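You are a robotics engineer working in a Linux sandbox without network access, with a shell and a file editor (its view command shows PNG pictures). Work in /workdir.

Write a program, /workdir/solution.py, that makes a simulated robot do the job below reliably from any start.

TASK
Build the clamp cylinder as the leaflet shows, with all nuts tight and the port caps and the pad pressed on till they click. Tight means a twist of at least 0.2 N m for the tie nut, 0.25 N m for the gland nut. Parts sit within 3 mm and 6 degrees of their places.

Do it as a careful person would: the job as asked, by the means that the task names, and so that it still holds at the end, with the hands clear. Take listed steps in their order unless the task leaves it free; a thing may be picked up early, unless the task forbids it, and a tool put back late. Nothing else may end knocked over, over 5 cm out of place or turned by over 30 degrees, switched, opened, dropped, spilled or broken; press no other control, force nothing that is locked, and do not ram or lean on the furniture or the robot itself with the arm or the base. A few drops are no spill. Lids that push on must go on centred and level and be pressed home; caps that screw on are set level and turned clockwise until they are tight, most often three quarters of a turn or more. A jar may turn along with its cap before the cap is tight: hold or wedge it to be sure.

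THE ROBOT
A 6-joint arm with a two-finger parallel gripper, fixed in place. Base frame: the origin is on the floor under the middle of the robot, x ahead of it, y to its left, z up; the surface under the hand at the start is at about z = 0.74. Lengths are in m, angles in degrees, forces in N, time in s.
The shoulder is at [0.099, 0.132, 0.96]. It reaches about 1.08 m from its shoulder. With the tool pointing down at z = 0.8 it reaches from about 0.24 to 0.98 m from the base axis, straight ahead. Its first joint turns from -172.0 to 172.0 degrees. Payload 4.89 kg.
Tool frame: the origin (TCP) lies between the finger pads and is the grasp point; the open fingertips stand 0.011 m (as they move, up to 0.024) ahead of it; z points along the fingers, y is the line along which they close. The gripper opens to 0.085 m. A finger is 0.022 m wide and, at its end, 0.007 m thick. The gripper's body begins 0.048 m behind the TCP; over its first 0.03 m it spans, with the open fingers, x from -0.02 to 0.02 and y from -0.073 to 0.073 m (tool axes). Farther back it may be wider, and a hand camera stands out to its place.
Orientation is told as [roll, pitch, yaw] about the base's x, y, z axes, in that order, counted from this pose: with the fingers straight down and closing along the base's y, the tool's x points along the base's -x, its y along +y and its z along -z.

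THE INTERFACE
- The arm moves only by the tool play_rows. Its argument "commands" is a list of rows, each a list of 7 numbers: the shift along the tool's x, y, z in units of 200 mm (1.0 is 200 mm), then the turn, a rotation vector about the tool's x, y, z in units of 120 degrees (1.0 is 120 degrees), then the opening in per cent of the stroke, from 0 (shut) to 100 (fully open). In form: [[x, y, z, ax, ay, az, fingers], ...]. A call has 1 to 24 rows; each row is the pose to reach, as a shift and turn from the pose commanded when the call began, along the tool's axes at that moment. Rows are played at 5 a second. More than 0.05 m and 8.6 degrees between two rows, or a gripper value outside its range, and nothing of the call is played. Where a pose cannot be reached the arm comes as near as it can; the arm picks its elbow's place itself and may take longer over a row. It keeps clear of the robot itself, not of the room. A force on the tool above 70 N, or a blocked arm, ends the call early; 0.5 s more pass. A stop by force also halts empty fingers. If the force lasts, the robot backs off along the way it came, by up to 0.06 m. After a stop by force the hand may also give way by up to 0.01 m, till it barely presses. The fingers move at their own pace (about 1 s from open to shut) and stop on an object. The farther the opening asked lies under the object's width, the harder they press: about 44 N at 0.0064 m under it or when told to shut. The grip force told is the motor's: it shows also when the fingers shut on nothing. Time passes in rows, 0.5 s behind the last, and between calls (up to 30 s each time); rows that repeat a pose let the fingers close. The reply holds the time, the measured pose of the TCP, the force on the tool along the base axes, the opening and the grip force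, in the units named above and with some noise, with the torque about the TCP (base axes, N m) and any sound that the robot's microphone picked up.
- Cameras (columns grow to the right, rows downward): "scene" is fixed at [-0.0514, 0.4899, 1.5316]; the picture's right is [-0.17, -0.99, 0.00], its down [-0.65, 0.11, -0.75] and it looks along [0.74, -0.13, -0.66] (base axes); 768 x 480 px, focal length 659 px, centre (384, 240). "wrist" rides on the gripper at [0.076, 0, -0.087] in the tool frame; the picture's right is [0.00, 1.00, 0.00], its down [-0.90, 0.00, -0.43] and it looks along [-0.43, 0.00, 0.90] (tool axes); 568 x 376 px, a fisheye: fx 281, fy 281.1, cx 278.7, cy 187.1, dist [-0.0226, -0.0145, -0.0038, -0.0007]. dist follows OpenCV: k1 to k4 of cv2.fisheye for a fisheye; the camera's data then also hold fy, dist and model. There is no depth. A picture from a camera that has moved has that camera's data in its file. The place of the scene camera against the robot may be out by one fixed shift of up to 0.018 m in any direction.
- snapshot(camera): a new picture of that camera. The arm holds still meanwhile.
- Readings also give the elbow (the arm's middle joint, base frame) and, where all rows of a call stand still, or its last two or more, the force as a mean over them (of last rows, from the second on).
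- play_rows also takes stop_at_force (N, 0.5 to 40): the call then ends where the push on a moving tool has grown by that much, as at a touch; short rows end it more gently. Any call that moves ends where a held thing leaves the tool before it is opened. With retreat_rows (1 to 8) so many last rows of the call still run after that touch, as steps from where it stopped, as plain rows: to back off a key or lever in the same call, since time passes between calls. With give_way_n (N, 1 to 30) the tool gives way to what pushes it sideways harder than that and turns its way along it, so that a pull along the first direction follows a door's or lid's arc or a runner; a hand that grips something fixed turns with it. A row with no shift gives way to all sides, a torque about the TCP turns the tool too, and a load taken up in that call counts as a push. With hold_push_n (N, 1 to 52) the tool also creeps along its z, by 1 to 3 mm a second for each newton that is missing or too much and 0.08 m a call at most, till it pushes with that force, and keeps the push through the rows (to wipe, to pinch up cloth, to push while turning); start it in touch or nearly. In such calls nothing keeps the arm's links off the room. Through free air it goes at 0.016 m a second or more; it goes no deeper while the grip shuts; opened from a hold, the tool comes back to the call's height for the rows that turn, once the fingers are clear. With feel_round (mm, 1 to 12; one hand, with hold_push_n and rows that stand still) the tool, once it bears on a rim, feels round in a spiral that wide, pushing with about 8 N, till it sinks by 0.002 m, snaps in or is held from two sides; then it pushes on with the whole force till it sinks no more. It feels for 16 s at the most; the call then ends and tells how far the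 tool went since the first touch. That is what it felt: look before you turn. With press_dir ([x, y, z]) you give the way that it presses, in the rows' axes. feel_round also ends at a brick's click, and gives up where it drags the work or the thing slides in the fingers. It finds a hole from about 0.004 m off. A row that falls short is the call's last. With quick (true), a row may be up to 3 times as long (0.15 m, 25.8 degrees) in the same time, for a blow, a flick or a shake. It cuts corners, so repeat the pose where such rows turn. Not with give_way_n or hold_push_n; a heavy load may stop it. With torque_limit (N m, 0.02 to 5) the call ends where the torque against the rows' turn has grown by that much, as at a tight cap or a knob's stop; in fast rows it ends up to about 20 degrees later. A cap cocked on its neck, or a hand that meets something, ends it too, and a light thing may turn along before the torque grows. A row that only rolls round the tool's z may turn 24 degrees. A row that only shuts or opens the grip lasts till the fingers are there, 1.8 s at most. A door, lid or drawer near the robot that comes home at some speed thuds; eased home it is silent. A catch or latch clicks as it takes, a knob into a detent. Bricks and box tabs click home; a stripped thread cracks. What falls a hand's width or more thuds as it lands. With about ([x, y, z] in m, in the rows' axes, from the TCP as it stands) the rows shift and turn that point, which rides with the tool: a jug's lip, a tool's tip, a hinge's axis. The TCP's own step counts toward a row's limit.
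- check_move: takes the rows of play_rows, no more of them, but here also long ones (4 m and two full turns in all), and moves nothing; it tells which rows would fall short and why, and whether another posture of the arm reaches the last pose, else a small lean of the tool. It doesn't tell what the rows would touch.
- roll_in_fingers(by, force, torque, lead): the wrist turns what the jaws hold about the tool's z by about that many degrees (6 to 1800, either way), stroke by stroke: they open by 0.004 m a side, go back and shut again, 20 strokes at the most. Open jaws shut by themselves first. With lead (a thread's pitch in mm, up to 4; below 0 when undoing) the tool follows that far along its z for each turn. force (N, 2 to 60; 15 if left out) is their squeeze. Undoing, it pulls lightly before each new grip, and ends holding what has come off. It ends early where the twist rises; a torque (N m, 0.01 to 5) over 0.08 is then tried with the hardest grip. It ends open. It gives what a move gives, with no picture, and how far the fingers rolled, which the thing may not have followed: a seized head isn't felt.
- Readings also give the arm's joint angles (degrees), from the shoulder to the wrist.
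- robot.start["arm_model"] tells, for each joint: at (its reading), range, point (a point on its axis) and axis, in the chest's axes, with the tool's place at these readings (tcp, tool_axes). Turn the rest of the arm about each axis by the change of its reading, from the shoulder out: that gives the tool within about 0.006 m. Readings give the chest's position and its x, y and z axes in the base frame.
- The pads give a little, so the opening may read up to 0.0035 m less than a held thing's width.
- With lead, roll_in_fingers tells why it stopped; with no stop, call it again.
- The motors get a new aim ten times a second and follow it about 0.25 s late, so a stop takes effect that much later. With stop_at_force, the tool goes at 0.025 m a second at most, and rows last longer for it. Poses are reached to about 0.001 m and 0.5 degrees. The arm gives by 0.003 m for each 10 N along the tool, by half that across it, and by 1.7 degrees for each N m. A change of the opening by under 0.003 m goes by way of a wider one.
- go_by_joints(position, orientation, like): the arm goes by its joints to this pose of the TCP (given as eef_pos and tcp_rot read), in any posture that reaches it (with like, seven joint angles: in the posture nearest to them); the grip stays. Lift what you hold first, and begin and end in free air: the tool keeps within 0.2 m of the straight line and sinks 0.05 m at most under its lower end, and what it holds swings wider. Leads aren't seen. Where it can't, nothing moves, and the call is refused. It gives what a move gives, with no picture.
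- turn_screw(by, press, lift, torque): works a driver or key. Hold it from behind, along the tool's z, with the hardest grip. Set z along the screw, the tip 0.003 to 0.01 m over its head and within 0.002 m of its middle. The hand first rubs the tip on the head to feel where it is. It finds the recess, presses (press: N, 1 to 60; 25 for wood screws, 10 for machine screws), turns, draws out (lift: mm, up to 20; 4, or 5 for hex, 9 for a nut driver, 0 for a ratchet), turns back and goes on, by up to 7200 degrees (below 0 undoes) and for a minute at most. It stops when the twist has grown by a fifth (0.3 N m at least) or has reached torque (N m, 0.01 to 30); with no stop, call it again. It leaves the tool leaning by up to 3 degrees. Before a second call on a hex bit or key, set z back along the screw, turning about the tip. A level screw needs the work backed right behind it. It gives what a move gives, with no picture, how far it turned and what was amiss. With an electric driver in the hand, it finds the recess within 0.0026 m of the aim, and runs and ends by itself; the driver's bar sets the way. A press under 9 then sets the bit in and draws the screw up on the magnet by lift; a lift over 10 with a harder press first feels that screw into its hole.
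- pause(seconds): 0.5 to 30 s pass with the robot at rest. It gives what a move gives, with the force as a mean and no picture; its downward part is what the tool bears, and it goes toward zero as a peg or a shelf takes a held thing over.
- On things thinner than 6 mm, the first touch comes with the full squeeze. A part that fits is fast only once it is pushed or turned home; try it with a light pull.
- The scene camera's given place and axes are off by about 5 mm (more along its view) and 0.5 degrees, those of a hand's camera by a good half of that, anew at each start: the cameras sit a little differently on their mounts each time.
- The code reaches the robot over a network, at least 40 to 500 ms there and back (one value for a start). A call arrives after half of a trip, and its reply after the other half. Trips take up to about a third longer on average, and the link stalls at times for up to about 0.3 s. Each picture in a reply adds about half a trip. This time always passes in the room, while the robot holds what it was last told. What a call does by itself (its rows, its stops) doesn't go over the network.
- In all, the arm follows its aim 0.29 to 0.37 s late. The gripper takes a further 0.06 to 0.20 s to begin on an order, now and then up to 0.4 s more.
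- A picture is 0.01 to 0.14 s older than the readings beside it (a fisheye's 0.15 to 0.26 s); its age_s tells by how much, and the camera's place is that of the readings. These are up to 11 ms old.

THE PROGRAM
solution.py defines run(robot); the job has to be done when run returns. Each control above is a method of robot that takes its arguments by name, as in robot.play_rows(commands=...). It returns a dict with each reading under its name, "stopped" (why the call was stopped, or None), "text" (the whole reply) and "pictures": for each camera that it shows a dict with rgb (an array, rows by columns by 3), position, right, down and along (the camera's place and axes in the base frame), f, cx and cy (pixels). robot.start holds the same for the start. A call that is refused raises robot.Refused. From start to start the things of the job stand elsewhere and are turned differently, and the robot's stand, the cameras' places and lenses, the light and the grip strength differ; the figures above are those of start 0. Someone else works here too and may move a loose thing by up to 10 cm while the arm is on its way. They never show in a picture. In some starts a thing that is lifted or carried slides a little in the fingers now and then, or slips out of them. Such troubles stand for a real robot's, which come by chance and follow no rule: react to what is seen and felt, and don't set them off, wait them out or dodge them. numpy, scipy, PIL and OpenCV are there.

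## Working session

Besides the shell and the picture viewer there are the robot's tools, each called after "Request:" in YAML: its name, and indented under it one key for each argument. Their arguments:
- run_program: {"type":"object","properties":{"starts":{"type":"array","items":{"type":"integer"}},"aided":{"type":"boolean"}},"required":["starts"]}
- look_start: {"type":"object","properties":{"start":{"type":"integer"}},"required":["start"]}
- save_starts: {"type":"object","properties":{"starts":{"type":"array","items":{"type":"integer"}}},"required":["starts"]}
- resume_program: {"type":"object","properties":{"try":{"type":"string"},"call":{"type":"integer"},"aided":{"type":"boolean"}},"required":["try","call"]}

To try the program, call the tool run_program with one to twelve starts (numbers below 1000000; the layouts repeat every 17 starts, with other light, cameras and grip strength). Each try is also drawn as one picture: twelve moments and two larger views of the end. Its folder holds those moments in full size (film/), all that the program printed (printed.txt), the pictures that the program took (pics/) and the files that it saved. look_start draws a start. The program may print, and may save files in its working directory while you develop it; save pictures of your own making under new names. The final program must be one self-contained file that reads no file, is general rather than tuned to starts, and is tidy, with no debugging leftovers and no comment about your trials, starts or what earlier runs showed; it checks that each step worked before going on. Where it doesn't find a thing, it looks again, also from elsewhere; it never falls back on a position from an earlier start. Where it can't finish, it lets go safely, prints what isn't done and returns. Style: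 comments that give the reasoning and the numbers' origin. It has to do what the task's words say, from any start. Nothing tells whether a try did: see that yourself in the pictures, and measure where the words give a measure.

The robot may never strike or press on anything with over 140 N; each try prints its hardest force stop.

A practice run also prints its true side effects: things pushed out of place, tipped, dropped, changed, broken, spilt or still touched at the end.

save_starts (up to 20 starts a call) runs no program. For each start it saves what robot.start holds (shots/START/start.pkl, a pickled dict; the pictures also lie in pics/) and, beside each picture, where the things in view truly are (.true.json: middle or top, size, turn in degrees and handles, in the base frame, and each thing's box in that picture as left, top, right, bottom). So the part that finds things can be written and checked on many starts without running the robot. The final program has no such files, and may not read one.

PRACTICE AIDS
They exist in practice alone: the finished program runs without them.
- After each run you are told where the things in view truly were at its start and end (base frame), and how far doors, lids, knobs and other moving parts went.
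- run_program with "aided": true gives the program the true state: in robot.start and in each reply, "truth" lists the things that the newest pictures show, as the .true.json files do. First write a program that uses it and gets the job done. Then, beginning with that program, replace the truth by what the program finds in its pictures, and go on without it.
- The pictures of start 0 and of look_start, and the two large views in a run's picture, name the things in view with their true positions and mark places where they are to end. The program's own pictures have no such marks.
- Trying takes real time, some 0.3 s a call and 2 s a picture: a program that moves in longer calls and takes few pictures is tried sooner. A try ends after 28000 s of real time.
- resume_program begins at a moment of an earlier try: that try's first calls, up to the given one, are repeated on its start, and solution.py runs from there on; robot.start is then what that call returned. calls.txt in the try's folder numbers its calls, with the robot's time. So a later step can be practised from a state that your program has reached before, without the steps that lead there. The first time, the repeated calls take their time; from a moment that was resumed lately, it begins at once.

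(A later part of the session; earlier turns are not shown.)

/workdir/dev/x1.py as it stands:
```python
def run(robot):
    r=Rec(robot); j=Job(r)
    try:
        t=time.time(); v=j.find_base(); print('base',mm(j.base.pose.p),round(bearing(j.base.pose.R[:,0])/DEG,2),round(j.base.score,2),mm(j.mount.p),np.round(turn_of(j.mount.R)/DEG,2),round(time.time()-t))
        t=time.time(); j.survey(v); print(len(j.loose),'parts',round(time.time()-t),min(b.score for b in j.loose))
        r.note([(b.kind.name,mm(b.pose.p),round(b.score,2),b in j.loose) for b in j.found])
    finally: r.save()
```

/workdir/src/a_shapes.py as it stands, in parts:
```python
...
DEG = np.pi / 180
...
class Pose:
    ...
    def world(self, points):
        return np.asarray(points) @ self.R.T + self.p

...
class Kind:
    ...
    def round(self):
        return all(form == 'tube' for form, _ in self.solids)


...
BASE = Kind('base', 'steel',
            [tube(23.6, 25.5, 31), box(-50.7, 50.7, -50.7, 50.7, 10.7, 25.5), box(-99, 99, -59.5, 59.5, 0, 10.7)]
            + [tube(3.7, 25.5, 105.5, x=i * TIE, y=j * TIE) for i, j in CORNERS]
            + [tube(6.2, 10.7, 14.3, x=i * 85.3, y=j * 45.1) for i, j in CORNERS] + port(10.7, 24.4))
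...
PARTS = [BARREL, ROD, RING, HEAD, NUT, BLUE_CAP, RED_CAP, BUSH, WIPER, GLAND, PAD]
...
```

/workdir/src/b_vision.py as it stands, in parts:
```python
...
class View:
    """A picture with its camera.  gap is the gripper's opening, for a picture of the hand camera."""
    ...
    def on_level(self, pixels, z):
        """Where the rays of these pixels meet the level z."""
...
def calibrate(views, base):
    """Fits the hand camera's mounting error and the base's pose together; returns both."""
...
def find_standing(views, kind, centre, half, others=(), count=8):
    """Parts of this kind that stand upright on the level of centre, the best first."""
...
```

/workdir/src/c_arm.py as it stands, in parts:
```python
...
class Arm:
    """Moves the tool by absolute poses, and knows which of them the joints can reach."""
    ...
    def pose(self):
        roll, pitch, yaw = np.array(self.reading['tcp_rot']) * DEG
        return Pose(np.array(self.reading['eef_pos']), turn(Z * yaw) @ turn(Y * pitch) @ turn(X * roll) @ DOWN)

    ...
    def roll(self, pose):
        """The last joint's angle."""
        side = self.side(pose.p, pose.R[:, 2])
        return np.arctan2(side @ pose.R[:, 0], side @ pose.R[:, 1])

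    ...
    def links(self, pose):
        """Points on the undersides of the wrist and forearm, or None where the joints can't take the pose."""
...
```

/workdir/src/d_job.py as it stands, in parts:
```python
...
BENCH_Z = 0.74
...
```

```bash
cd /workdir; cat src/b_vision.py
```

```text
# ------------------------------------------------------------------------------------------------ seeing

class View:
    """A picture with its camera.  gap is the gripper's opening, for a picture of the hand camera."""

    def __init__(self, picture, gap=None, mount=Pose(np.zeros(3), np.eye(3))):
        u, _, v = np.linalg.svd(np.array([picture['right'], picture['down'], picture['along']], float).T)
        self.told = Pose(np.array(picture['position'], float), u @ v)
        self.camera = self.told @ mount
        self.focal = np.array([picture['f'], picture.get('fy', picture['f'])])
        self.centre = np.array([picture['cx'], picture['cy']])
        self.fisheye = np.r_[picture['dist'][::-1], 1] if picture.get('model') == 'fisheye' else None
        self.rgb = np.asarray(picture['rgb'])
        rgb = self.rgb.astype(np.float32)
        # The square root evens out the grain between dark and bright places.
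        self.image = cv2.GaussianBlur(16 * np.sqrt(rgb + 4), (0, 0), 0.7)
        self.slopes = slopes(self.image)
        self.usable = np.ones(rgb.shape[:2], np.uint8)
        if gap is not None:
            rows, columns = np.indices(rgb.shape[:2])
            self.usable[np.hypot(columns - self.centre[0], rows - self.centre[1]) > 0.97 * self.focal[0]] = 0
            tool = self.told @ CAMERA.inverse()
            for piece in gripper_pieces(gap):
                corners = self.project(tool.world(piece.reshape(-1, 3)))
                cv2.fillConvexPoly(self.usable, cv2.convexHull(np.round(corners).astype(np.int32)), 0)
        self.usable = cv2.erode(self.usable, np.ones((7, 7), np.uint8), borderValue=0) > 0
        self.tint = self._tint(rgb)

    def _tint(self, rgb):
        """Log brightness, red/green and blue/green relative to the bench, which cancels light and colour cast."""
        red, green, blue = np.log(cv2.GaussianBlur(rgb, (0, 0), 0.8) + 6).transpose(2, 0, 1)
        tint = np.dstack([(red + green + blue) / 3, red - green, blue - green])
        # The bench is the commonest beige, and always fills much of the middle of the picture.
        h, w = self.usable.shape
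        middle = np.s_[:h * 5 // 6:2, w // 5:w * 4 // 5:2]
        beige = tint[middle][self.usable[middle]]
        beige = beige[(beige[:, 0] > 4) & (np.abs(beige[:, 1] - 0.12) < 0.2) & (np.abs(beige[:, 2] + 0.32) < 0.2)]
        if len(beige) < 100:
            return tint - np.float32([4.8, 0.12, -0.29])
        counts, a, b = np.histogram2d(beige[:, 1], beige[:, 2], 40, [[-0.08, 0.32], [-0.52, -0.12]])
        i, j = np.unravel_index(cv2.GaussianBlur(counts, (0, 0), 1).argmax(), counts.shape)
        near = np.hypot(beige[:, 1] - a[i] - 0.005, beige[:, 2] - b[j] - 0.005) < 0.03
        return tint - np.median(beige[near], 0)

    def project(self, points):
        q = self.camera.local(points)
        if self.fisheye is None:
            return q[..., :2] / q[..., 2:].clip(1e-3) * self.focal + self.centre
        side = np.hypot(q[..., 0], q[..., 1]) + 1e-12
        angle = np.arctan2(side, q[..., 2]).clip(0, 1.4)
        return q[..., :2] * (angle * np.polyval(self.fisheye, angle ** 2) / side)[..., None] * self.focal + self.centre

    def on_level(self, pixels, z):
        """Where the rays of these pixels meet the level z."""
        off = (np.asarray(pixels, float) - self.centre) / self.focal
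        size = np.linalg.norm(off, axis=-1, keepdims=True) + 1e-12
        angle = np.arctan(size)
        if self.fisheye is not None:
            for _ in range(8):
                angle = size / np.polyval(self.fisheye, angle ** 2)
        ray = np.concatenate([off / size * np.sin(angle), np.cos(angle)], -1) @ self.camera.R.T
        return self.camera.p + ray * (z - self.camera.p[2]) / np.minimum(ray[..., 2:], -0.05)

    def at(self, layer, pixels):
        """The nearest pixels of one of the picture's layers."""
        h, w = self.usable.shape
        return layer[np.rint(pixels[..., 1]).astype(int).clip(0, h - 1),
                     np.rint(pixels[..., 0]).astype(int).clip(0, w - 1)]

    def grain(self, point):
        """The size of a pixel at this point."""
        return np.linalg.norm(point - self.camera.p) / self.focal[0]

    def edges(self, body, others=(), spacing=2.5):
        """The body's visible edge points, with their pixels and the edges' normals in the picture."""
        points, directions = body.outline(self.camera.p, spacing * self.grain(body.middle))
        pixels = self.project(points)
        seen = self.at(self.usable, pixels)
        for other in others:
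            if other is not body and np.linalg.norm(other.middle - body.middle) < 0.25:
                seen[seen] = ~other.hides(points[seen], self.camera.p)
        along = unit(self.project(points + 0.1 * MM * directions) - pixels)
        return points[seen], pixels[seen], along[seen][:, ::-1] * [-1, 1]

    def nearest_edge(self, pixels, normals, reach):
        """Distance along each normal to the best colour step within reach (sub-pixel), and its strength."""
        steps = np.arange(-reach - 1, reach + 1.01, 0.5)
        track = (pixels[:, None] + normals[:, None] * steps[:, None]).T[::-1]
        colours = np.stack([map_coordinates(self.image[..., c], track, order=1, mode='nearest').T for c in range(3)])
        slope = np.linalg.norm(colours[..., 2:] - colours[..., :-2], axis=0)
        left, mid, right, steps = slope[:, :-2], slope[:, 1:-1], slope[:, 2:], steps[2:-2]
        merit = mid * ((mid >= left) & (mid > right)) * np.exp(-(steps / reach) ** 2)
        best = np.arange(len(pixels)), merit.argmax(1)
        fine = 0.25 * (left - right)[best] / np.minimum((left - 2 * mid + right)[best], -1e-6)
        return steps[best[1]] + fine.clip(-0.25, 0.25), mid[best] * (merit[best] > 0)

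    def from_above(self, layer, centre, half, cell):
        """A layer as seen from straight above on the level of centre; rows run along y, columns along x."""
        n = 8 * int(np.ceil(half / cell / 4))
        coarse = (np.arange(-8, n + 8, 8) + 3.5 - n / 2) * cell
        grid = centre + np.stack([*np.meshgrid(coarse, coarse), np.zeros((len(coarse),) * 2)], -1)
        pixels = cv2.resize(self.project(grid).astype(np.float32), None, fx=8, fy=8)[8:-8, 8:-8]
        return cv2.remap(layer.astype(np.float32), pixels, None, cv2.INTER_LINEAR)


def slopes(image):
    """The structure tensor (xx, xy, yy) of a colour picture."""
    dx, dy = cv2.Sobel(image, -1, 1, 0) / 8, cv2.Sobel(image, -1, 0, 1) / 8
    return np.dstack([(dx * dx).sum(2), (dx * dy).sum(2), (dy * dy).sum(2)])


def edginess(tensor, normal):
    """Near 1 for a strong edge with this normal, 0 for a blank place, below 0 for an edge that runs across."""
    xx, xy, yy = tensor[..., 0], tensor[..., 1], tensor[..., 2]
    across = xx * normal[..., 0] ** 2 + 2 * xy * normal[..., 0] * normal[..., 1] + yy * normal[..., 1] ** 2
    across, along = np.sqrt(across.clip(0)), np.sqrt((xx + yy - across).clip(0))
    return (across - along) / (across + along + 4)  # 4: about three times the grain's slope


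def coloured(tint, colour):
    """Which pixels have this colour.  The bench's own ratios vary by only 0.02; the limits lie well outside."""
    light, red, blue = tint[..., 0], tint[..., 1], tint[..., 2]
    if colour == 'bench':
        return (np.abs(red) < 0.06) & (blue > -0.12) & (blue < 0.045 - 0.05 * light.clip(-1, 0)) & (light > -0.9)
    if colour == 'steel':
        return (red > -0.22) & (red < 0.05) & (blue < 0.5) & ((blue > 0.03) | (light > 0.3))
    if colour == 'yellow':
        return (blue < -0.3) & (red > -0.2) & (red < 0.45)
    if colour == 'green':
        return (red < -0.3) & (blue < 0.2)
    if colour == 'blue':
        return (blue > 0.42) & (red < -0.15)
    return (red > 0.42) & ((blue > -0.2) if colour == 'red' else (blue <= -0.2))


def agreement(views, body, others=()):
    """Mean edginess along the body's visible edges: 0.4 to 0.7 for a true pose, under 0.25 for a wrong one."""
    values = []
    for view in views:
        _, pixels, normals = view.edges(body, others)
        values.append(edginess(view.at(view.slopes, pixels), normals))
    values = np.concatenate(values)
    return values.sum() / (len(values) + 4)


def colour_share(views, body, others=()):
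    """The share of the body's visible skin, just inside the upper rim and on the wall, that has its colour."""
    x, y, radius, bore, bottom, top = body.kind.solids[0][1]
    around = heading(np.arange(24) * 15 * DEG)
    face = around * (radius + max(bore, radius / 2)) / 2
    points = body.pose.world(np.vstack([face + Z * top, face + Z * bottom, around * radius + Z * (top + bottom) / 2]))
    if body.kind.colour == 'steel' and body.pose.R[2, 2] > 0.9:
        points = points[:24]  # a steel wall mirrors the bench
    values = [np.zeros(1)]
    for view in views:
        pixels = view.project(points)
        seen = view.at(view.usable, pixels)
        for other in (body, *others):
            seen &= ~other.hides(points, view.camera.p)
        values.append(coloured(view.at(view.tint, pixels[seen]), body.kind.colour))
    return np.concatenate(values).mean()


def moved(body, step, axes):
    """The body shifted by step[:3] and turned about its middle by step[3:], both along the given axes."""
    return Body(body.kind, body.pose.turned(axes @ step[3:], body.middle).shifted(axes @ step[:3]), body.score)


def robust_step(residuals, slopes_, prior, scale):
    """One Gauss-Newton step with Cauchy weights; prior is where the parameters stand, in units of their doubt."""
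    step = np.zeros(len(prior))
    for _ in range(8):
        weighted = slopes_.T / (1 + ((residuals + slopes_ @ step) / scale) ** 2)
        step = -np.linalg.solve(weighted @ slopes_ + np.eye(len(prior)), weighted @ residuals + prior)
    return step


def edge_equations(view, body, others, reach):
    """Edge points, their normals scaled by how much each is trusted, and their misfits in the same scale."""
    points, pixels, normals = view.edges(body, others)
    distance, strength = view.nearest_edge(pixels, normals, reach)
    trust = np.where(strength > 3, np.minimum(strength / 15, 1), 0)
    return points, pixels, normals * trust[:, None], -distance * trust


def fit(views, body, doubt, others=(), axes=np.eye(3), reaches=(4, 2.5, 1.5, 1.5)):
    """Moves the body onto the pictures' edges.  doubt: how far (mm, degrees) it may be off along each axis."""
    doubt = np.asarray(doubt) * [MM, MM, MM, DEG, DEG, DEG]
    others = [other for other in others if other is not body]
    total = np.zeros(6)
    for reach in reaches:
        now = moved(body, total * doubt, axes)
        rows, misfits = [], []
        for view in views:
            points, pixels, normals, misfit = edge_equations(view, now, others, reach)
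            motions = list(axes.T) + [np.cross(axis, points - now.middle) for axis in axes.T]
            rows.append(np.stack([((view.project(points + 1e-5 * m) - pixels) * normals).sum(1) / 1e-5
                                  for m in motions], 1) * doubt)
            misfits.append(misfit)
        # Neighbouring points share their errors, so each counts as if it were good to only 1.5 pixels.
        total += robust_step(np.concatenate(misfits) / 1.5, np.vstack(rows) / 1.5, total, reach / 6)
    result = moved(body, total * doubt, axes)
    result.score = agreement(views, result, others)
    return result


def best_shift(views, body, shifts, others=()):
    """The body at that one of the shifts where its edges agree best."""
    total, count = np.zeros(len(shifts)), 4
    for view in views:
        points, _, normals = view.edges(body, others, 4)
        total += edginess(view.at(view.slopes, view.project(points + shifts[:, None])), normals).sum(1)
        count += len(points)
    return Body(body.kind, body.pose.shifted(shifts[total.argmax()]), total.max() / count)


def lattice(a, b, half, step):
    """Shifts along directions a and b, up to half in each."""
    t = np.arange(-half, half + step / 2, step)
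    return (t[:, None, None] * a + t[:, None] * b).reshape(-1, 3)


def calibrate(views, base):
    """Fits the hand camera's mounting error and the base's pose together; returns both."""
    mount = Pose(np.zeros(3), np.eye(3))
    # Doubts from the data sheet (3 mm, 0.3 degrees for the mount); the base stands level on the bench at 0.74.
    doubt = np.array([3 * MM] * 3 + [0.3 * DEG] * 3 + [20 * MM, 20 * MM, 1 * MM, 5 * DEG])
    total, first = np.zeros(10), base
    for reach in (9, 6, 4, 2.5, 1.5, 1.5):
        rows, misfits = [], []
        for view in views:
            points, pixels, normals, misfit = edge_equations(view, base, (), reach)
            axes = view.camera.R.T
            motions = (list(-axes) + [np.cross(-axis, points - view.camera.p) for axis in axes]
                       + [X, Y, Z, np.cross(Z, points - base.middle)])
            rows.append(np.stack([((view.project(points + 1e-5 * m) - pixels) * normals).sum(1) / 1e-5
                                  for m in motions], 1) * doubt)
            misfits.append(misfit)
        total += robust_step(np.concatenate(misfits) / 3, np.vstack(rows) / 3, total, reach / 12)
        values = total * doubt
        mount = Pose(values[:3], turn(values[3:6]))
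        base = moved(first, np.r_[values[6:9], 0, 0, values[9]], np.eye(3))
        for view in views:
            view.camera = view.told @ mount
    base.score = agreement(views, base)
    return mount, base


def rims(view, kind, centre, half, count):
    """Places of the foot, within half of centre, where a ring like the kind's upper rim shows."""
    _, _, radius, bore, _, top = kind.solids[0][1]
    cell = max(0.8 * view.grain(centre), half / 320)
    level = centre + Z * top
    tensor = slopes(view.from_above(view.image, level, half, cell)) * np.float32((view.grain(centre) / cell) ** 2)
    tensor *= view.from_above(view.usable, level, half, cell)[..., None] > 0.99
    merit = np.zeros(tensor.shape[:2], np.float32)
    radii = [radius, bore] if bore else [radius]
    for normal in heading(np.arange(10) * 18 * DEG)[:, :2]:
        edge = edginess(tensor, normal.astype(np.float32))
        for r in radii + [-r for r in radii]:
            merit += cv2.warpAffine(edge, np.c_[np.eye(2), normal * r / cell], edge.shape[::-1]) / (20 * len(radii))
    size = 2 * int(radius / cell) + 1
    paint = view.from_above(coloured(view.tint, kind.colour), level, half, cell)
    merit *= (cv2.blur(paint, (size, size)) * 6).clip(0, 1)
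    rows, columns = np.nonzero((merit == cv2.dilate(merit, np.ones((size, size), np.uint8))) & (merit > 0.15))
    order = np.argsort(-merit[rows, columns])[:count]
    return centre + np.c_[columns - len(merit) / 2, rows - len(merit) / 2, 0 * rows][order] * cell


ON_BENCH = (5, 5, 0, 0, 0, 0)


def settle_standing(views, kind, place, others=()):
    """The best fit of a part that stands upright near this place."""
    if kind.round:
        return fit(views, Body(kind, upright(place)), ON_BENCH, others, reaches=(3, 2, 1.5))
    # The square plate fits in four ways; the whole outline and the port's coloured collar tell them apart.
    turns = [Body(kind, upright(place, yaw)) for yaw in np.arange(0, 180 if kind is BASE else 90, 4) * DEG]
    body = fit(views, max(turns, key=lambda b: agreement(views[:1], b)), (5, 5, 0, 0, 0, 5), others)
    _, (x, _, radius, _, _, top) = kind.solids[-2]
    collar = heading(np.arange(12) * 30 * DEG) * 0.8 * radius + [x, 0, top]
    options = []
    for quarter in range(0, 4, 2 if kind is BASE else 1):
        option = moved(body, np.r_[0, 0, 0, 0, 0, quarter * 90 * DEG], np.eye(3))
        option.score = agreement(views, option, others)
        paint = np.mean([coloured(view.at(view.tint, view.project(option.pose.world(collar))),
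                                  'blue' if kind is BASE else 'red') for view in views])
        options.append((option.score + 0.3 * paint, option))
    return fit(views, max(options, key=lambda option: option[0])[1], (2, 2, 0, 0, 0, 2), others, reaches=(2, 1.5))


def find_standing(views, kind, centre, half, others=(), count=8):
    """Parts of this kind that stand upright on the level of centre, the best first."""
    places = []
    for view in views:
        for place in rims(view, kind, centre, half, count):
            if all(np.linalg.norm(place - known) > 6 * MM for known in places):
                places.append(place)
    found = []
    for place in places:
        first = Body(kind, upright(place))
        if colour_share(views, first, others) < 0.3:
            continue
        nearest_first = sorted(views, key=lambda view: -len(view.edges(first)[0]))
        body = settle_standing(nearest_first, kind, place, others)
        if body.score > 0.2 and colour_share(views, body, others) > 0.4:
            found.append(body)
    return sorted(found, key=lambda body: -body.score)
```

```bash
cd /workdir; cat src/c_arm.py src/d_job.py dev/wrap.py dev/x1.py
```

```text
# ------------------------------------------------------------------------------------------------ moving

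DOWN = np.diag([-1.0, 1.0, -1.0])  # the tool's axes at roll = pitch = yaw = 0
ROLL_LIMIT = 165 * DEG             # the last joint turns 175 degrees either way


class Dropped(Trouble):
    """The held part has left the fingers."""


class Arm:
    """Moves the tool by absolute poses, and knows which of them the joints can reach."""

    def __init__(self, robot):
        self.robot = robot
        self.reading = robot.start
        self.aim = self.pose  # the commanded pose, from which the rows of a call count
        self.opening = min(self.gap, STROKE)
        self.sounds = ''
        model = robot.start['arm_model']
        joints, side = np.array(model['point']), np.array(model['axis'][1])
        self.shoulder = joints[0] + robot.start['chest position']
        self.upper_arm, self.forearm = (np.linalg.norm(np.cross(joints[b] - joints[a], side))
                                        for a, b in ((1, 3), (3, 4)))
        self.offset = side @ (joints[5] - joints[0])
        self.wrist = np.linalg.norm(joints[6] - joints[5])
        self.hand = np.linalg.norm(model['tcp'] - joints[6])

    @property
    def pose(self):
        roll, pitch, yaw = np.array(self.reading['tcp_rot']) * DEG
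        return Pose(np.array(self.reading['eef_pos']), turn(Z * yaw) @ turn(Y * pitch) @ turn(X * roll) @ DOWN)

    @property
    def gap(self):
        return self.reading['finger_gap']

    def side(self, p, pointing):
        """The direction of the shoulder's, elbow's and first wrist joint's axes."""
        wrist = (p - pointing * self.hand - self.shoulder)[:2]
        return heading(bearing(wrist) - np.arcsin(min(1, self.offset / np.linalg.norm(wrist))) + np.pi / 2)

    def roll(self, pose):
        """The last joint's angle."""
        side = self.side(pose.p, pose.R[:, 2])
        return np.arctan2(side @ pose.R[:, 0], side @ pose.R[:, 1])

    def rolled(self, p, pointing, roll):
        """The pose at p with the fingers pointing that way and the last joint at this angle."""
        x = unit(np.cross(self.side(p, pointing), pointing))
        return Pose(p, np.c_[x, np.cross(pointing, x), pointing] @ turn(Z * roll))

    def links(self, pose):
        """Points on the undersides of the wrist and forearm, or None where the joints can't take the pose."""
        pointing = pose.R[:, 2]
        side = self.side(pose.p, pointing)
        last = pose.p - pointing * self.hand
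        middle = last - unit(np.cross(pointing, side)) * self.wrist
        first = middle - side * self.offset
        span = np.linalg.norm(first - self.shoulder)
        # 8 mm short of a straight elbow, where the arm would lose its stiffness.
        if not 0.2 < span < self.upper_arm + self.forearm - 8 * MM or abs(self.roll(pose)) > ROLL_LIMIT:
            return None
        along = (span ** 2 + self.upper_arm ** 2 - self.forearm ** 2) / (2 * span)
        out = unit(first - self.shoulder)
        elbow = self.shoulder + out * along + np.cross(out, side) * np.sqrt(self.upper_arm ** 2 - along ** 2)
        spine = np.vstack([np.linspace(a, b, n) for a, b, n in
                           ((last, middle, 4), (middle, first - side * 0.03, 5), (first, elbow, 12))])
        return (spine[:, None] + 0.055 * unit(np.vstack([-Z, heading(np.arange(8) * 45 * DEG) - 0.7 * Z]))
                ).reshape(-1, 3)

    def line(self, a, b, step=45 * MM):
        """Poses from a to b, one for each row; the last joint never passes its end."""
        rolls = self.roll(a), self.roll(b)
        n = max(1, int(np.ceil(np.linalg.norm(b.p - a.p) / step - 1e-6)))
        while True:
            poses = [self.rolled(a.p + t * (b.p - a.p), unit(a.R[:, 2] + t * (b.R[:, 2] - a.R[:, 2])),
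                                 rolls[0] + t * (rolls[1] - rolls[0])) for t in np.arange(n + 1) / n]
            worst = max(np.linalg.norm(turn_of(u.R.T @ v.R)) for u, v in zip(poses, poses[1:]))
            if worst < 8.4 * DEG:  # a row may turn 8.6 degrees
                return poses[1:]
            n = max(n + 1, int(n * worst / (8.4 * DEG)))

    def call(self, control, **arguments):
        """Runs one of the robot's controls.  Unless it was a plain move, the aim is taken from the readings."""
        self.reading = getattr(self.robot, control)(**arguments)
        self.sounds += ' '.join(line for line in self.reading['text'].splitlines() if 'sound' in line)
        stopped = self.reading['stopped'] or ''
        if control != 'pause':
            self.aim = self.pose
        if 'left the tool' in stopped:
            raise Dropped('the part slipped out of the fingers')
        return stopped

    def play(self, poses, opening=None, **options):
        """Plays the poses as rows and returns why that stopped, or ''."""
        self.opening = self.opening if opening is None else min(opening, STROKE)
        for first in range(0, len(poses), 24):
            batch = poses[first:first + 24]
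            steps = [self.aim.inverse() @ pose for pose in batch]
            rows = [[*map(float, step.p / 0.2), *map(float, turn_of(step.R) / (120 * DEG)),
                     float(100 * self.opening / STROKE)] for step in steps]
            stopped = self.call('play_rows', commands=rows, **options)
            if stopped:
                return stopped
            # The arm stands within about 1 mm of its aim; farther off, the robot has changed the aim itself.
            if np.linalg.norm(self.pose.p - batch[-1].p) < 2 * MM:
                self.aim = batch[-1]
        return ''

    def go(self, *poses, opening=None, step=45 * MM):
        """Through free air by way of these poses.  Each is repeated, as the arm lags and would cut the corner."""
        rows, last = [], self.aim
        for pose in poses:
            rows += self.line(last, pose, step) + [pose]
            last = pose
        stopped = self.play(rows, opening)
        if not stopped and np.linalg.norm(self.pose.p - last.p) > 2 * MM:
            stopped = self.play(self.line(self.aim, last) + [last])
        if stopped:
            raise Trouble('a move through free air ' + stopped)

    def go_exactly(self, pose):
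        """The arm settles in steps of about 1 mm, so a second or third aim often lands nearer than the first."""
        self.go(pose)
        for _ in range(2):
            miss = (pose.p - self.pose.p) * [1, 1, 0]
            if np.abs(miss).max() < 0.55 * MM:
                break
            self.go(self.aim.shifted(0.6 * miss))

    def feel(self, pose, force, step=5 * MM, **options):
        """Towards the pose until something pushes back with this force; returns whether it did."""
        return bool(self.play(self.line(self.aim, pose, step) + [pose], stop_at_force=force, **options))

    def grip(self, opening):
        self.play([self.aim] * 2, opening)


def hand_points(gap):
    """Points on the hand's skin, in the tool frame."""
    pieces = gripper_pieces(gap)
    # The camera and the housing opposite it, sized from the scene camera's pictures.
    for half, profile in ((16, [(40, -100), (72, -78), (100, -92), (88, -122)]),
                          (14, [(-36, -60), (-61, -60), (-61, -108), (-36, -108)])):
        pieces.append(np.array([[(x, y, z) for x, z in profile] for y in (-half, half)]) * MM)
    points = [heading(np.arange(24) * 15 * DEG) * 38 * MM - Z * z * MM for z in (78, 110, 150, 190)]
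    for near, far in pieces:
        for share in (0, 0.5, 1):
            ring = near + share * (far - near)
            points += [np.linspace(a, b, 2 + int(np.linalg.norm(b - a) / (6 * MM)))[1:]
                       for a, b in zip(ring, np.roll(ring, 1, 0))]
    return np.vstack(points)


def skin_points(body):
    """Points on a body's edges, seen or not."""
    return np.vstack([body.outline(body.pose.world(eye), 5 * MM)[0] for eye in (X + Z, -X + Z, Y - Z, -Y - Z)])


class Bench:
    """A height map of the bench: the known parts by their shapes, all else by where no bare bench was seen."""
    CELL = 2.5 * MM
    HALF = 0.7
    MARGINS = np.array([2.5, 5, 7.5, 12.5, 20]) * MM

    def __init__(self, centre):
        self.centre = centre
        self.n = int(2 * self.HALF / self.CELL)
        self.bare = np.zeros((self.n, self.n), bool)
        self.layers = []

    def cells(self, points):
        return np.rint((points - self.centre)[..., :2] / self.CELL + self.n / 2).astype(np.int32).clip(0, self.n - 1)

    def stamp(self, layer, body):
        """Raises the layer to the top of each of the body's solids."""
        for form, s in body.kind.solids:
            if form == 'box':
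                corners = np.array([np.where([i & 1, i & 2, i & 4], s[3:], s[:3]) for i in range(8)])
            else:
                corners = np.vstack([heading(np.arange(16) * 22.5 * DEG) * s[2] + [s[0], s[1], z] for z in s[4:6]])
            corners = body.pose.world(corners)
            hull = cv2.convexHull(self.cells(corners))
            x, y, w, h = cv2.boundingRect(hull)
            patch = cv2.fillConvexPoly(np.zeros((h, w), np.float32), hull - [x, y], corners[:, 2].max() - self.centre[2])
            np.maximum(layer[y:y + h, x:x + w], patch, out=layer[y:y + h, x:x + w])

    def learn(self, views, bodies):
        """Notes where these pictures show bare bench.  The ground under and right round a known body is bare, too."""
        for view in views:
            bare = cv2.erode((coloured(view.tint, 'bench') & view.usable).astype(np.uint8), np.ones((2, 2), np.uint8))
            self.bare |= view.from_above(bare, self.centre, self.HALF, self.CELL) > 0.9
        under = np.zeros(self.bare.shape, np.float32)
        for body in bodies:
            self.stamp(under, body)
        self.bare |= cv2.dilate(under, disc(4)) > 0

    def build(self, bodies):
        # Specks are grain or scratches.  Other things count as 25 mm high at their edge (the tray) and as rising
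        # to 60 mm (the steel blocks) and on like the leaflet, which leans back at 57 degrees and is 260 mm high.
        taken = cv2.morphologyEx((~self.bare).astype(np.uint8), cv2.MORPH_OPEN, disc(2))
        inside = cv2.distanceTransform(taken, cv2.DIST_L2, 5) * self.CELL
        heights = np.where(taken, (0.06 + 1.3 * inside).clip(0, 0.26), 0).astype(np.float32)
        for body in bodies:
            self.stamp(heights, body)
        self.layers = [cv2.dilate(heights, disc(round(margin / self.CELL))) for margin in self.MARGINS]

    def room(self, points):
        """The widest of the margins that these points keep from all things on the bench, or 0."""
        x, y = self.cells(points).T
        z = points[:, 2] - self.centre[2]
        room = 0.0
        for margin, layer in zip(self.MARGINS, self.layers):
            if np.any((z < layer[y, x] + margin) & (layer[y, x] > 0)):
                break
            room = margin
        return room


def disc(radius):
    return cv2.getStructuringElement(cv2.MORPH_ELLIPSE, (2 * radius + 1,) * 2)


# ------------------------------------------------------------------------------------------------ the job

BENCH_Z = 0.74


class Job:
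    def __init__(self, robot):
        self.robot = robot
        self.arm = Arm(robot)
        self.mount = Pose(np.zeros(3), np.eye(3))
        self.base = self.bench = None
        self.loose = []    # parts on the bench
        self.mounted = []  # the base and what has been put on it

    @property
    def bodies(self):
        return self.loose + self.mounted

    def look(self, camera='wrist'):
        picture = self.robot.snapshot(camera=camera)['pictures'][camera]
        return View(picture, self.arm.gap, self.mount) if camera == 'wrist' else View(picture)

    def viewpoint(self, target, roll, height, lean=0.0, ahead=20 * DEG):
        """A pose with the TCP at this height in which the camera sees the target so far ahead of the tool's axis."""
        pose = self.arm.rolled(target, -Z, roll)
        pose = Pose(pose.p, pose.R @ turn(Y * -lean))
        ray = pose.R @ turn(Y * -ahead) @ Z
        eye = pose.R @ CAMERA.p
        return Pose(target + ray * (height + eye[2] - target[2]) / ray[2] - eye, pose.R)

    def within_reach(self, pose):
        """The pose, drawn in towards the robot as far as needed."""
        for _ in range(60):
            if self.arm.links(pose) is not None:
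                break
            pose = pose.shifted(10 * MM * unit((self.arm.shoulder - pose.p) * [1, 1, 0]))
        return pose

    def find_base(self):
        scene = View(self.robot.start['pictures']['scene'])
        found = find_standing([scene], BASE, scene.on_level(scene.centre, BENCH_Z), 0.45, count=6)
        rough = found[0]
        views = []
        for roll, lean in ((-120, 0), (-40, 15), (40, -15), (120, 0)):
            pose = self.within_reach(self.viewpoint(rough.pose.p + Z * 0.04, roll * DEG, BENCH_Z + 0.175, lean * DEG))
            if not views:
                self.arm.go(Pose(pose.p * [1, 1, 0] + Z * self.arm.aim.p[2], pose.R), pose, opening=STROKE)
            else:
                self.arm.go(pose)
            views.append(self.look())
            if len(views) == 1:
                rough = find_standing(views, BASE, rough.pose.p, 0.06, count=3)[0]
        self.mount, self.base = calibrate(views, rough)
        self.mounted = [self.base]
        self.bench = Bench(self.base.pose.p)
        return views

    def survey(self, near_views):
        views = []
        for x, y in ((-0.22, -0.03), (-0.22, 0.2), (0.22, 0.2), (0.22, -0.03)):
            target = self.base.pose.world([x, y, 0])
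            pose = self.arm.rolled(target, -Z, 0)
            roll = wrap(bearing(pose.R[:, 0]) - bearing(self.base.pose.R[:, 1]))
            self.arm.go(self.within_reach(self.viewpoint(target, roll, BENCH_Z + 0.30, ahead=12 * DEG)))
            views.append(self.look())
        found = []
        for kind in PARTS:
            found += find_standing(views, kind, self.base.pose.world([0, 0.07, 0]), 0.5, self.mounted)
        self.found = found
        for body in sorted(found, key=lambda body: -body.score):
            if body.score > 0.3 and all(np.linalg.norm((body.pose.p - other.pose.p)) > 0.02 for other in self.bodies):
                self.loose.append(body)
        self.bench.learn(views + near_views, self.bodies)
        self.bench.build(self.bodies)


# ---- development harness (not part of the final program)
import pickle, time, os, sys
class Rec:
    def __init__(s, robot):
        s.r = robot; s.start = robot.start; s.Refused = robot.Refused; s.n = 0; s.pics = []; s.f = open('trace.txt', 'w'); s.t0 = time.time(); s.t = robot.start.get('t', 0)
    def note(s, *a):
        print('   #', *a, file=s.f, flush=True)
    def __getattr__(s, name):
        def f(**kw):
            r = getattr(s.r, name)(**kw); s.n += 1
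            if name == 'snapshot':
                print(s.n, 'snap', len(s.pics), file=s.f, flush=True); s.pics.append(dict(pic=r['pictures'][kw['camera']], n=s.n, read=s.last, truth=r.get('truth')))
            else:
                s.last = {k: v for k, v in r.items() if k not in ('pictures', 'truth')}; s.t = r.get('t', s.t)
                known = ('t:', 'eef_pos', 'tcp_rot', 'force:', 'mean force', 'ft_torque', 'finger_gap', 'gripper_force', 'joint angles', 'elbow', 'joints allow', 'chest')
                extra = ' | '.join(l for l in r['text'].splitlines() if not l.startswith(known))
                o = {k: v for k, v in kw.items() if k != 'commands'}
                print(s.n, 't%.0f/%.0f' % (s.t, time.time() - s.t0), name[:5], len(kw.get('commands', [])), o or '', r.get('eef_pos'), r.get('tcp_rot'), 'F', r.get('mean force', r.get('force')), 'T', r.get('ft_torque'), 'g', r.get('finger_gap'), r.get('gripper_force'), extra, file=s.f, flush=True)
            return r
        return f
    def save(s):
        pickle.dump(s.pics, open('log.pkl', 'wb'))
def mm(v): return np.round(np.asarray(v) * 1000, 1).tolist()
def run(robot):
    r=Rec(robot); j=Job(r)
    try:
        t=time.time(); v=j.find_base(); print('base',mm(j.base.pose.p),round(bearing(j.base.pose.R[:,0])/DEG,2),round(j.base.score,2),mm(j.mount.p),np.round(turn_of(j.mount.R)/DEG,2),round(time.time()-t))
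        t=time.time(); j.survey(v); print(len(j.loose),'parts',round(time.time()-t),min(b.score for b in j.loose))
        r.note([(b.kind.name,mm(b.pose.p),round(b.score,2),b in j.loose) for b in j.found])
    finally: r.save()
```

```bash
cd /workdir; ls start0 start0/pics shots/0 shots/0/pics runs runs/006_start0 v | head -150; cat runs/006_start0/trace.txt | cut -c1-260; python3 -c "
import json
d=json.load(open('shots/0/pics/000_scene.true.json'))
for t in (d if isinstance(d,list) else d.get('things',d)): print(t)
" | cut -c1-400
```

```text
runs:
002_start0
003_start0
004_start0
005_start0
006_start0
006_start10
006_start16
006_start5

runs/006_start0:
calls.txt
film
film.png
log.pkl
pics
printed.txt
solution.py
trace.txt

shots/0:
pics
start.pkl

shots/0/pics:
000_scene.json
000_scene.png
000_scene.true.json
000_wrist.json
000_wrist.png
000_wrist.true.json

start0:
pics

start0/pics:
000_scene.json
000_scene.png
000_wrist.json
000_wrist.png

v:
a.png
b.png
m0.png
m12.png
m16.png
m4.png
m8.png
1 t9/11 play_ 23  [0.7431, 0.3571, 0.9164] [-0.1, -0.1, 138.1] F [0.7, -0.2, -0.1] T [0.03, -0.02, 0.03] g 0.0853 0.1 
2 snap 0
3 t14/19 play_ 11  [0.7204, 0.3063, 0.9157] [-0.1, -14.8, 56.7] F [0.0, 0.4, 0.5] T [-0.01, -0.01, -0.03] g 0.0853 0.1 
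4 snap 1
5 t18/23 play_ 12  [0.7717, 0.3305, 0.9155] [-0.2, 15.0, -23.5] F [0.9, -0.9, 0.5] T [0.01, 0.02, 0.03] g 0.0853 0.0 
6 snap 2
7 t21/27 play_ 11  [0.7457, 0.3475, 0.915] [0.0, 0.1, -103.6] F [0.2, 0.3, 0.5] T [0.0, 0.01, -0.02] g 0.0853 0.1 
8 snap 3
9 t26/32 play_ 19  [0.8987, 0.2202, 1.0294] [0.0, -0.4, 31.5] F [0.5, 0.8, 0.6] T [-0.01, 0.0, 0.02] g 0.0853 0.0 out of reach, approached as far as the arm can: row 17 (row 17: joint 3 at its end (1 is at the shoulder); short by 0.009 m and 5.0 degrees)
10 t27/33 play_ 3  [0.8999, 0.2181, 1.03] [0.0, -0.5, 33.2] F [0.8, 0.0, -0.3] T [0.01, 0.01, -0.02] g 0.0853 0.0 out of reach, approached as far as the arm can: row 1 (row 1: joint 3 at its end (1 is at the shoulder); short by 0.01 m and 5.0 degrees)
11 snap 4
12 t29/37 play_ 7  [0.7509, 0.0455, 1.0402] [0.0, 0.2, 44.9] F [0.3, 0.5, -0.6] T [0.01, -0.03, -0.02] g 0.0853 0.1 
13 snap 5
14 t32/40 play_ 11  [0.4422, 0.3563, 1.0377] [-0.1, 0.3, 45.0] F [-0.8, 0.1, 0.1] T [0.01, 0.01, -0.03] g 0.0853 0.0 
15 t34/41 play_ 2  [0.4412, 0.3573, 1.04] [0.2, -0.1, 45.0] F [-0.7, 0.5, -0.3] T [0.01, -0.02, -0.01] g 0.0853 0.0 
16 snap 6
17 t36/44 play_ 7  [0.6034, 0.5193, 1.0416] [0.2, 0.0, 45.0] F [0.0, 0.1, -0.1] T [0.04, 0.01, -0.02] g 0.0853 0.1 
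18 t37/45 play_ 2  [0.6046, 0.52, 1.0409] [-0.2, -0.4, 44.5] F [0.7, -0.4, 0.9] T [0.01, 0.0, 0.02] g 0.0853 0.0 
19 snap 7
   # [('barrel', [538.4, 717.7, 739.9], np.float64(0.62), True), ('barrel', [538.6, 717.4, 739.9], np.float64(0.62), False), ('piston rod', [618.2, 312.2, 739.9], np.float64(0.56), True), ('stop ring', [480.6, 367.5, 739.9], np.float64(0.61), True), ('stop rin
{'name': 'cylinder barrel', 'centre': [0.538, 0.715, 0.767], 'size': [0.058, 0.058, 0.055], 'yaw': -56.0, 'tilt': 0, 'foot_top_z': [0.74, 0.795], 'box': [120, 367, 172, 420]}
{'name': 'piston rod', 'centre': [0.618, 0.312, 0.802], 'size': [0.049, 0.049, 0.125], 'yaw': 96.0, 'tilt': 0, 'foot_top_z': [0.74, 0.865], 'box': [401, 270, 432, 339]}
{'name': 'stop ring', 'centre': [0.48, 0.367, 0.748], 'size': [0.032, 0.032, 0.016], 'yaw': 134.0, 'tilt': 0, 'foot_top_z': [0.74, 0.756], 'box': [388, 389, 411, 414]}
{'name': 'cylinder head', 'centre': [0.678, 0.541, 0.757], 'size': [0.136, 0.102, 0.034], 'yaw': -50.0, 'tilt': 0, 'foot_top_z': [0.74, 0.774], 'box': [215, 283, 307, 358]}
{'name': 'gland bush', 'centre': [0.758, 0.02, 0.752], 'size': [0.033, 0.033, 0.024], 'yaw': -40.0, 'tilt': 0, 'foot_top_z': [0.74, 0.764], 'box': [550, 233, 569, 253]}
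{'name': 'wiper', 'centre': [0.699, 0.222, 0.745], 'size': [0.029, 0.029, 0.011], 'yaw': 161.0, 'tilt': 0, 'foot_top_z': [0.74, 0.751], 'box': [449, 275, 467, 291]}
{'name': 'tie nut', 'centre': [0.526, 0.487, 0.748], 'size': [0.026, 0.026, 0.015], 'yaw': -128.0, 'tilt': 0, 'foot_top_z': [0.74, 0.755], 'box': [303, 377, 321, 396]}
{'name': 'tie nut', 'centre': [0.63, 0.458, 0.748], 'size': [0.026, 0.026, 0.015], 'yaw': -46.0, 'tilt': 0, 'foot_top_z': [0.74, 0.755], 'box': [316, 322, 332, 339]}
{'name': 'tie nut', 'centre': [0.945, 0.074, 0.748], 'size': [0.026, 0.026, 0.015], 'yaw': 120.0, 'tilt': 0, 'foot_top_z': [0.74, 0.755], 'box': [492, 181, 505, 193]}
{'name': 'tie nut', 'centre': [0.52, 0.408, 0.748], 'size': [0.026, 0.026, 0.015], 'yaw': 148.0, 'tilt': 0, 'foot_top_z': [0.74, 0.755], 'box': [358, 373, 376, 392]}
{'name': 'port cap', 'centre': [0.479, 0.537, 0.747], 'size': [0.019, 0.019, 0.014], 'yaw': 31.0, 'tilt': 0, 'foot_top_z': [0.74, 0.755], 'box': [272, 412, 287, 429]}
{'name': 'port cap', 'centre': [0.814, 0.447, 0.747], 'size': [0.019, 0.019, 0.014], 'yaw': 78.0, 'tilt': 0, 'foot_top_z': [0.74, 0.755], 'box': [314, 247, 325, 260]}
{'name': 'gland nut', 'centre': [0.945, -0.022, 0.756], 'size': [0.046, 0.046, 0.032], 'yaw': 70.0, 'tilt': 0, 'foot_top_z': [0.74, 0.772], 'box': [532, 167, 557, 193]}
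{'name': 'clamp pad', 'centre': [0.887, 0.365, 0.748], 'size': [0.03, 0.03, 0.016], 'yaw': -18.0, 'tilt': 0, 'foot_top_z': [0.74, 0.757], 'box': [351, 214, 367, 230]}
```

View /workdir/start0/pics/000_scene.png

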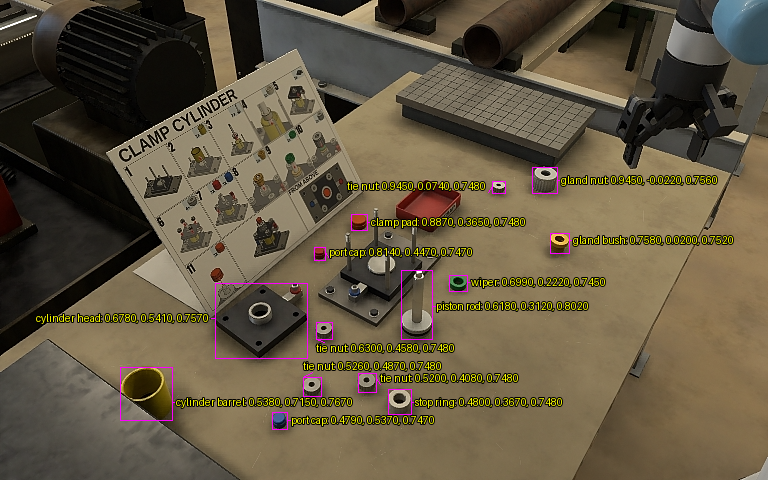

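```bash
cd /workdir; python3 -c "
import pickle,numpy as np
s=pickle.load(open('shots/0/start.pkl','rb'))
m=s['arm_model']
for k,v in m.items(): print(k,v)
print(s['text'])
L=pickle.load(open('runs/006_start0/log.pkl','rb'))
for l in L: print(l['read']['joint angles'], l['read']['eef_pos'], l['read']['elbow'])
"; ls runs/003_start0/pics | head -40; ls pics
```

```text
at [-16.32, 7.98, 0.0, 97.67, 105.67, 89.99, -16.33]
range [[-170.0, 170.0], [-95.0, 112.0], [0.0, 0.0], [2.0, 164.0], [-66.0, 273.0], [-170.0, 170.0], [-175.0, 175.0]]
point [[0.06, 0.0, 0.0], [0.0988, 0.1324, 0.0], [0.0988, 0.1324, 0.0], [0.1186, -0.0099, 0.4209], [0.4808, -0.1159, 0.3151], [0.5165, 0.006, 0.3151], [0.6125, -0.0221, 0.2152]]
axis [[0.0, 0.0, 1.0], [0.281, 0.9597, 0.0], [0.0, 0.0, 0.0], [0.281, 0.9597, 0.0], [-0.281, -0.9597, 0.0], [-0.9597, 0.281, -0.0003], [0.0003, 0.0, -1.0]]
slides [False, False, False, False, False, False, False]
tcp [0.6126, -0.0221, 0.0731]
tool_axes [[-1.0, -0.0002, -0.0003], [-0.0002, 1.0, 0.0], [0.0003, 0.0, -1.0]]
t: 0.0
eef_pos: [0.6126, -0.022, 1.033]
tcp_rot: [0.0, 0.0, 0.0]
force: [0.5, 0.7, 0.5]
ft_torque: [0.0, 0.01, -0.02]
finger_gap: 0.0853
gripper_force: 0.0
joint angles: [-16.3, 8.0, 0.0, 97.7, 105.7, 90.0, -16.3]
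elbow: [0.121, -0.0106, 1.3852]
chest position: [0.0001, 0.0, 0.96]
chest axes: [[1.0, 0.0002, 0.0], [-0.0002, 1.0, 0.0], [0.0, 0.0, 1.0]]
[17.5, 42.1, 0.0, 65.3, 107.4, 89.9, -120.6] [0.7431, 0.3571, 0.9164] [0.3278, 0.0923, 1.2768]
[10.7, 31.5, 0.0, 87.6, 129.6, 79.5, -45.0] [0.7204, 0.3063, 0.9157] [0.2774, 0.0504, 1.3198]
[12.4, 51.3, 0.0, 46.8, 85.8, 81.4, 34.9] [0.7717, 0.3305, 0.9155] [0.3827, 0.0775, 1.226]
[16.8, 41.8, 0.0, 66.0, 107.9, 89.9, 120.5] [0.7457, 0.3475, 0.915] [0.3296, 0.0864, 1.2786]
[5.6, 66.8, 0.0, 1.8, 69.0, 89.8, -27.5] [0.8999, 0.2181, 1.03] [0.4469, 0.043, 1.1282]
[-7.3, 26.9, 0.0, 71.5, 98.3, 90.2, -52.3] [0.7509, 0.0455, 1.0402] [0.2497, -0.0188, 1.3381]
[28.2, 3.5, 0.0, 101.6, 105.1, 89.8, -16.8] [0.4412, 0.3573, 1.04] [0.0783, 0.0181, 1.3828]
[33.5, 35.7, 0.0, 57.7, 93.8, 90.1, -11.0] [0.6046, 0.52, 1.0409] [0.2623, 0.1405, 1.3041]
000_scene.json
000_scene.png
000_wrist.json
000_wrist.png
004_wrist.json
004_wrist.png
006_wrist.json
006_wrist.png
009_wrist.json
009_wrist.png
011_wrist.json
011_wrist.png
014_wrist.json
014_wrist.png
016_wrist.json
016_wrist.png
019_wrist.json
019_wrist.png
021_wrist.json
021_wrist.png
024_wrist.json
024_wrist.png
026_wrist.json
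026_wrist.png
029_wrist.json
029_wrist.png
031_wrist.json
031_wrist.png
034_wrist.json
034_wrist.png
039_wrist.json
039_wrist.png
041_wrist.json
041_wrist.png
044_wrist.json
044_wrist.png
049_wrist.json
049_wrist.png
051_wrist.json
051_wrist.png
```

```bash
cd /workdir; python3 - <<'E'
import re
s=open('src/c_arm.py').read()
s=s.replace("""        self.wrist = np.linalg.norm(joints[6] - joints[5])
        self.hand = np.linalg.norm(model['tcp'] - joints[6])
""","""        self.wrist = np.linalg.norm(np.cross(joints[6] - joints[5], model['axis'][6]))
        self.hand = (model['tcp'] - joints[5]) @ model['axis'][6]
""")
open('src/c_arm.py','w').write(s)
E
cat > dev/lib.py <<'E'
import glob,pickle,time,json,sys
exec(''.join(open(f).read() for f in sorted(glob.glob('/workdir/src/*.py'))))
def mm(v): return np.round(np.asarray(v) * 1000, 1).tolist()
class Fake:
    def __init__(s,n=0): s.start=pickle.load(open(f'/workdir/shots/{n}/start.pkl','rb'))
E
cat > dev/t3.py <<'E'
exec(open('/workdir/dev/lib.py').read())
a=Arm(Fake()); print(a.shoulder,a.upper_arm,a.forearm,a.offset,a.wrist,a.hand)
for l in pickle.load(open('runs/006_start0/log.pkl','rb')):
    a.reading=l['read']; p=a.pose; k=a.links(p)
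    print(round(a.roll(p)/DEG,1), l['read']['joint angles'][-1], None if k is None else mm(k[-9]+Z*0.055), l['read']['elbow'])
import cProfile,pstats
L=pickle.load(open('runs/006_start5/log.pkl','rb'))
views=[View(l['pic'],0.085) for l in L]
scene=View(Fake(5).start['pictures']['scene'])
def f():
    t=time.time()
    rough=find_standing([scene], BASE, scene.on_level(scene.centre, BENCH_Z), 0.45, count=6)[0]; print(time.time()-t)
    rough=find_standing(views[:1], BASE, rough.pose.p, 0.06, count=3)[0]; print(time.time()-t)
    mount,base=calibrate(views[:4],rough); print(time.time()-t)
    vs=[View(l['pic'],0.085,mount) for l in L[4:]]
    for kind in PARTS:
        r=find_standing(vs, kind, base.pose.world([0, 0.07, 0]), 0.5, [base]); print(kind.name,len(r),round(time.time()-t,1))
cProfile.run('f()','/tmp/prof'); pstats.Stats('/tmp/prof').sort_stats('cumtime').print_stats(18)
E
python3 dev/t3.py 2>&1 | cut -c1-170
```

```text
[0.0601 0.     0.96  ] 0.4250103471769276 0.3919390093477086 0.1340347 0.09999928364376325 0.24202883
-120.6 -120.6 [331.6, 85.8, 1275.5] [0.3278, 0.0923, 1.2768]
-45.0 -45.0 [278.1, 41.2, 1322.5] [0.2774, 0.0504, 1.3198]
34.9 34.9 [383.9, 71.1, 1226.0] [0.3827, 0.0775, 1.226]
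120.4 120.5 [331.4, 82.0, 1276.7] [0.3296, 0.0864, 1.2786]
-27.6 -27.5 None [0.4469, 0.043, 1.1282]
-52.2 -52.3 [250.6, -24.5, 1339.2] [0.2497, -0.0188, 1.3381]
-16.8 -16.8 [83.1, 12.3, 1384.2] [0.0783, 0.0181, 1.3828]
-11.0 -11.0 [266.9, 136.7, 1305.2] [0.2623, 0.1405, 1.3041]
6.862729787826538
10.879632711410522
12.061477661132812
barrel 1 13.7
piston rod 2 17.7
stop ring 11 21.8
head 3 45.5
tie nut 8 47.6
blue port cap 1 48.6
red port cap 1 50.2
gland bush 1 51.6
wiper 1 52.6
gland nut 8 54.4
clamp pad 1 55.1
Mon Dec 21 18:07:24 2026    /tmp/prof

         12364411 function calls (12309356 primitive calls) in 55.053 seconds

   Ordered by: cumulative time
   List reduced from 248 to 18 due to restriction <18>

   ncalls  tottime  percall  cumtime  percall filename:lineno(function)
        1    0.000    0.000   55.055   55.055 {built-in method builtins.exec}
        1    0.001    0.001   55.055   55.055 <string>:1(<module>)
        1    0.001    0.001   55.053   55.053 /workdir/dev/t3.py:10(f)
       13    0.008    0.001   53.609    4.124 <string>:528(find_standing)
      140    0.015    0.000   38.787    0.277 <string>:509(settle_standing)
     4381    0.557    0.000   35.755    0.008 <string>:310(edges)
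     4381    3.549    0.001   29.564    0.007 <string>:177(outline)
     1169    0.043    0.000   22.473    0.019 <string>:372(agreement)
      171    0.360    0.002   20.080    0.117 <string>:422(fit)
     1932    0.085    0.000   14.200    0.007 <string>:414(edge_equations)
140071/90008    0.140    0.000   14.015    0.000 {built-in method builtins.max}
      889    0.006    0.000   13.820    0.016 <string>:515(<lambda>)
       46    1.514    0.033   11.125    0.242 <string>:485(rims)
     8153    4.809    0.001    9.788    0.001 <string>:155(hides)
    99398    2.563    0.000    7.617    0.000 <string>:185(line)
   175608    1.068    0.000    6.838    0.000 <string>:194(<genexpr>)
   135969    1.371    0.000    4.461    0.000 <string>:53(heading)
```

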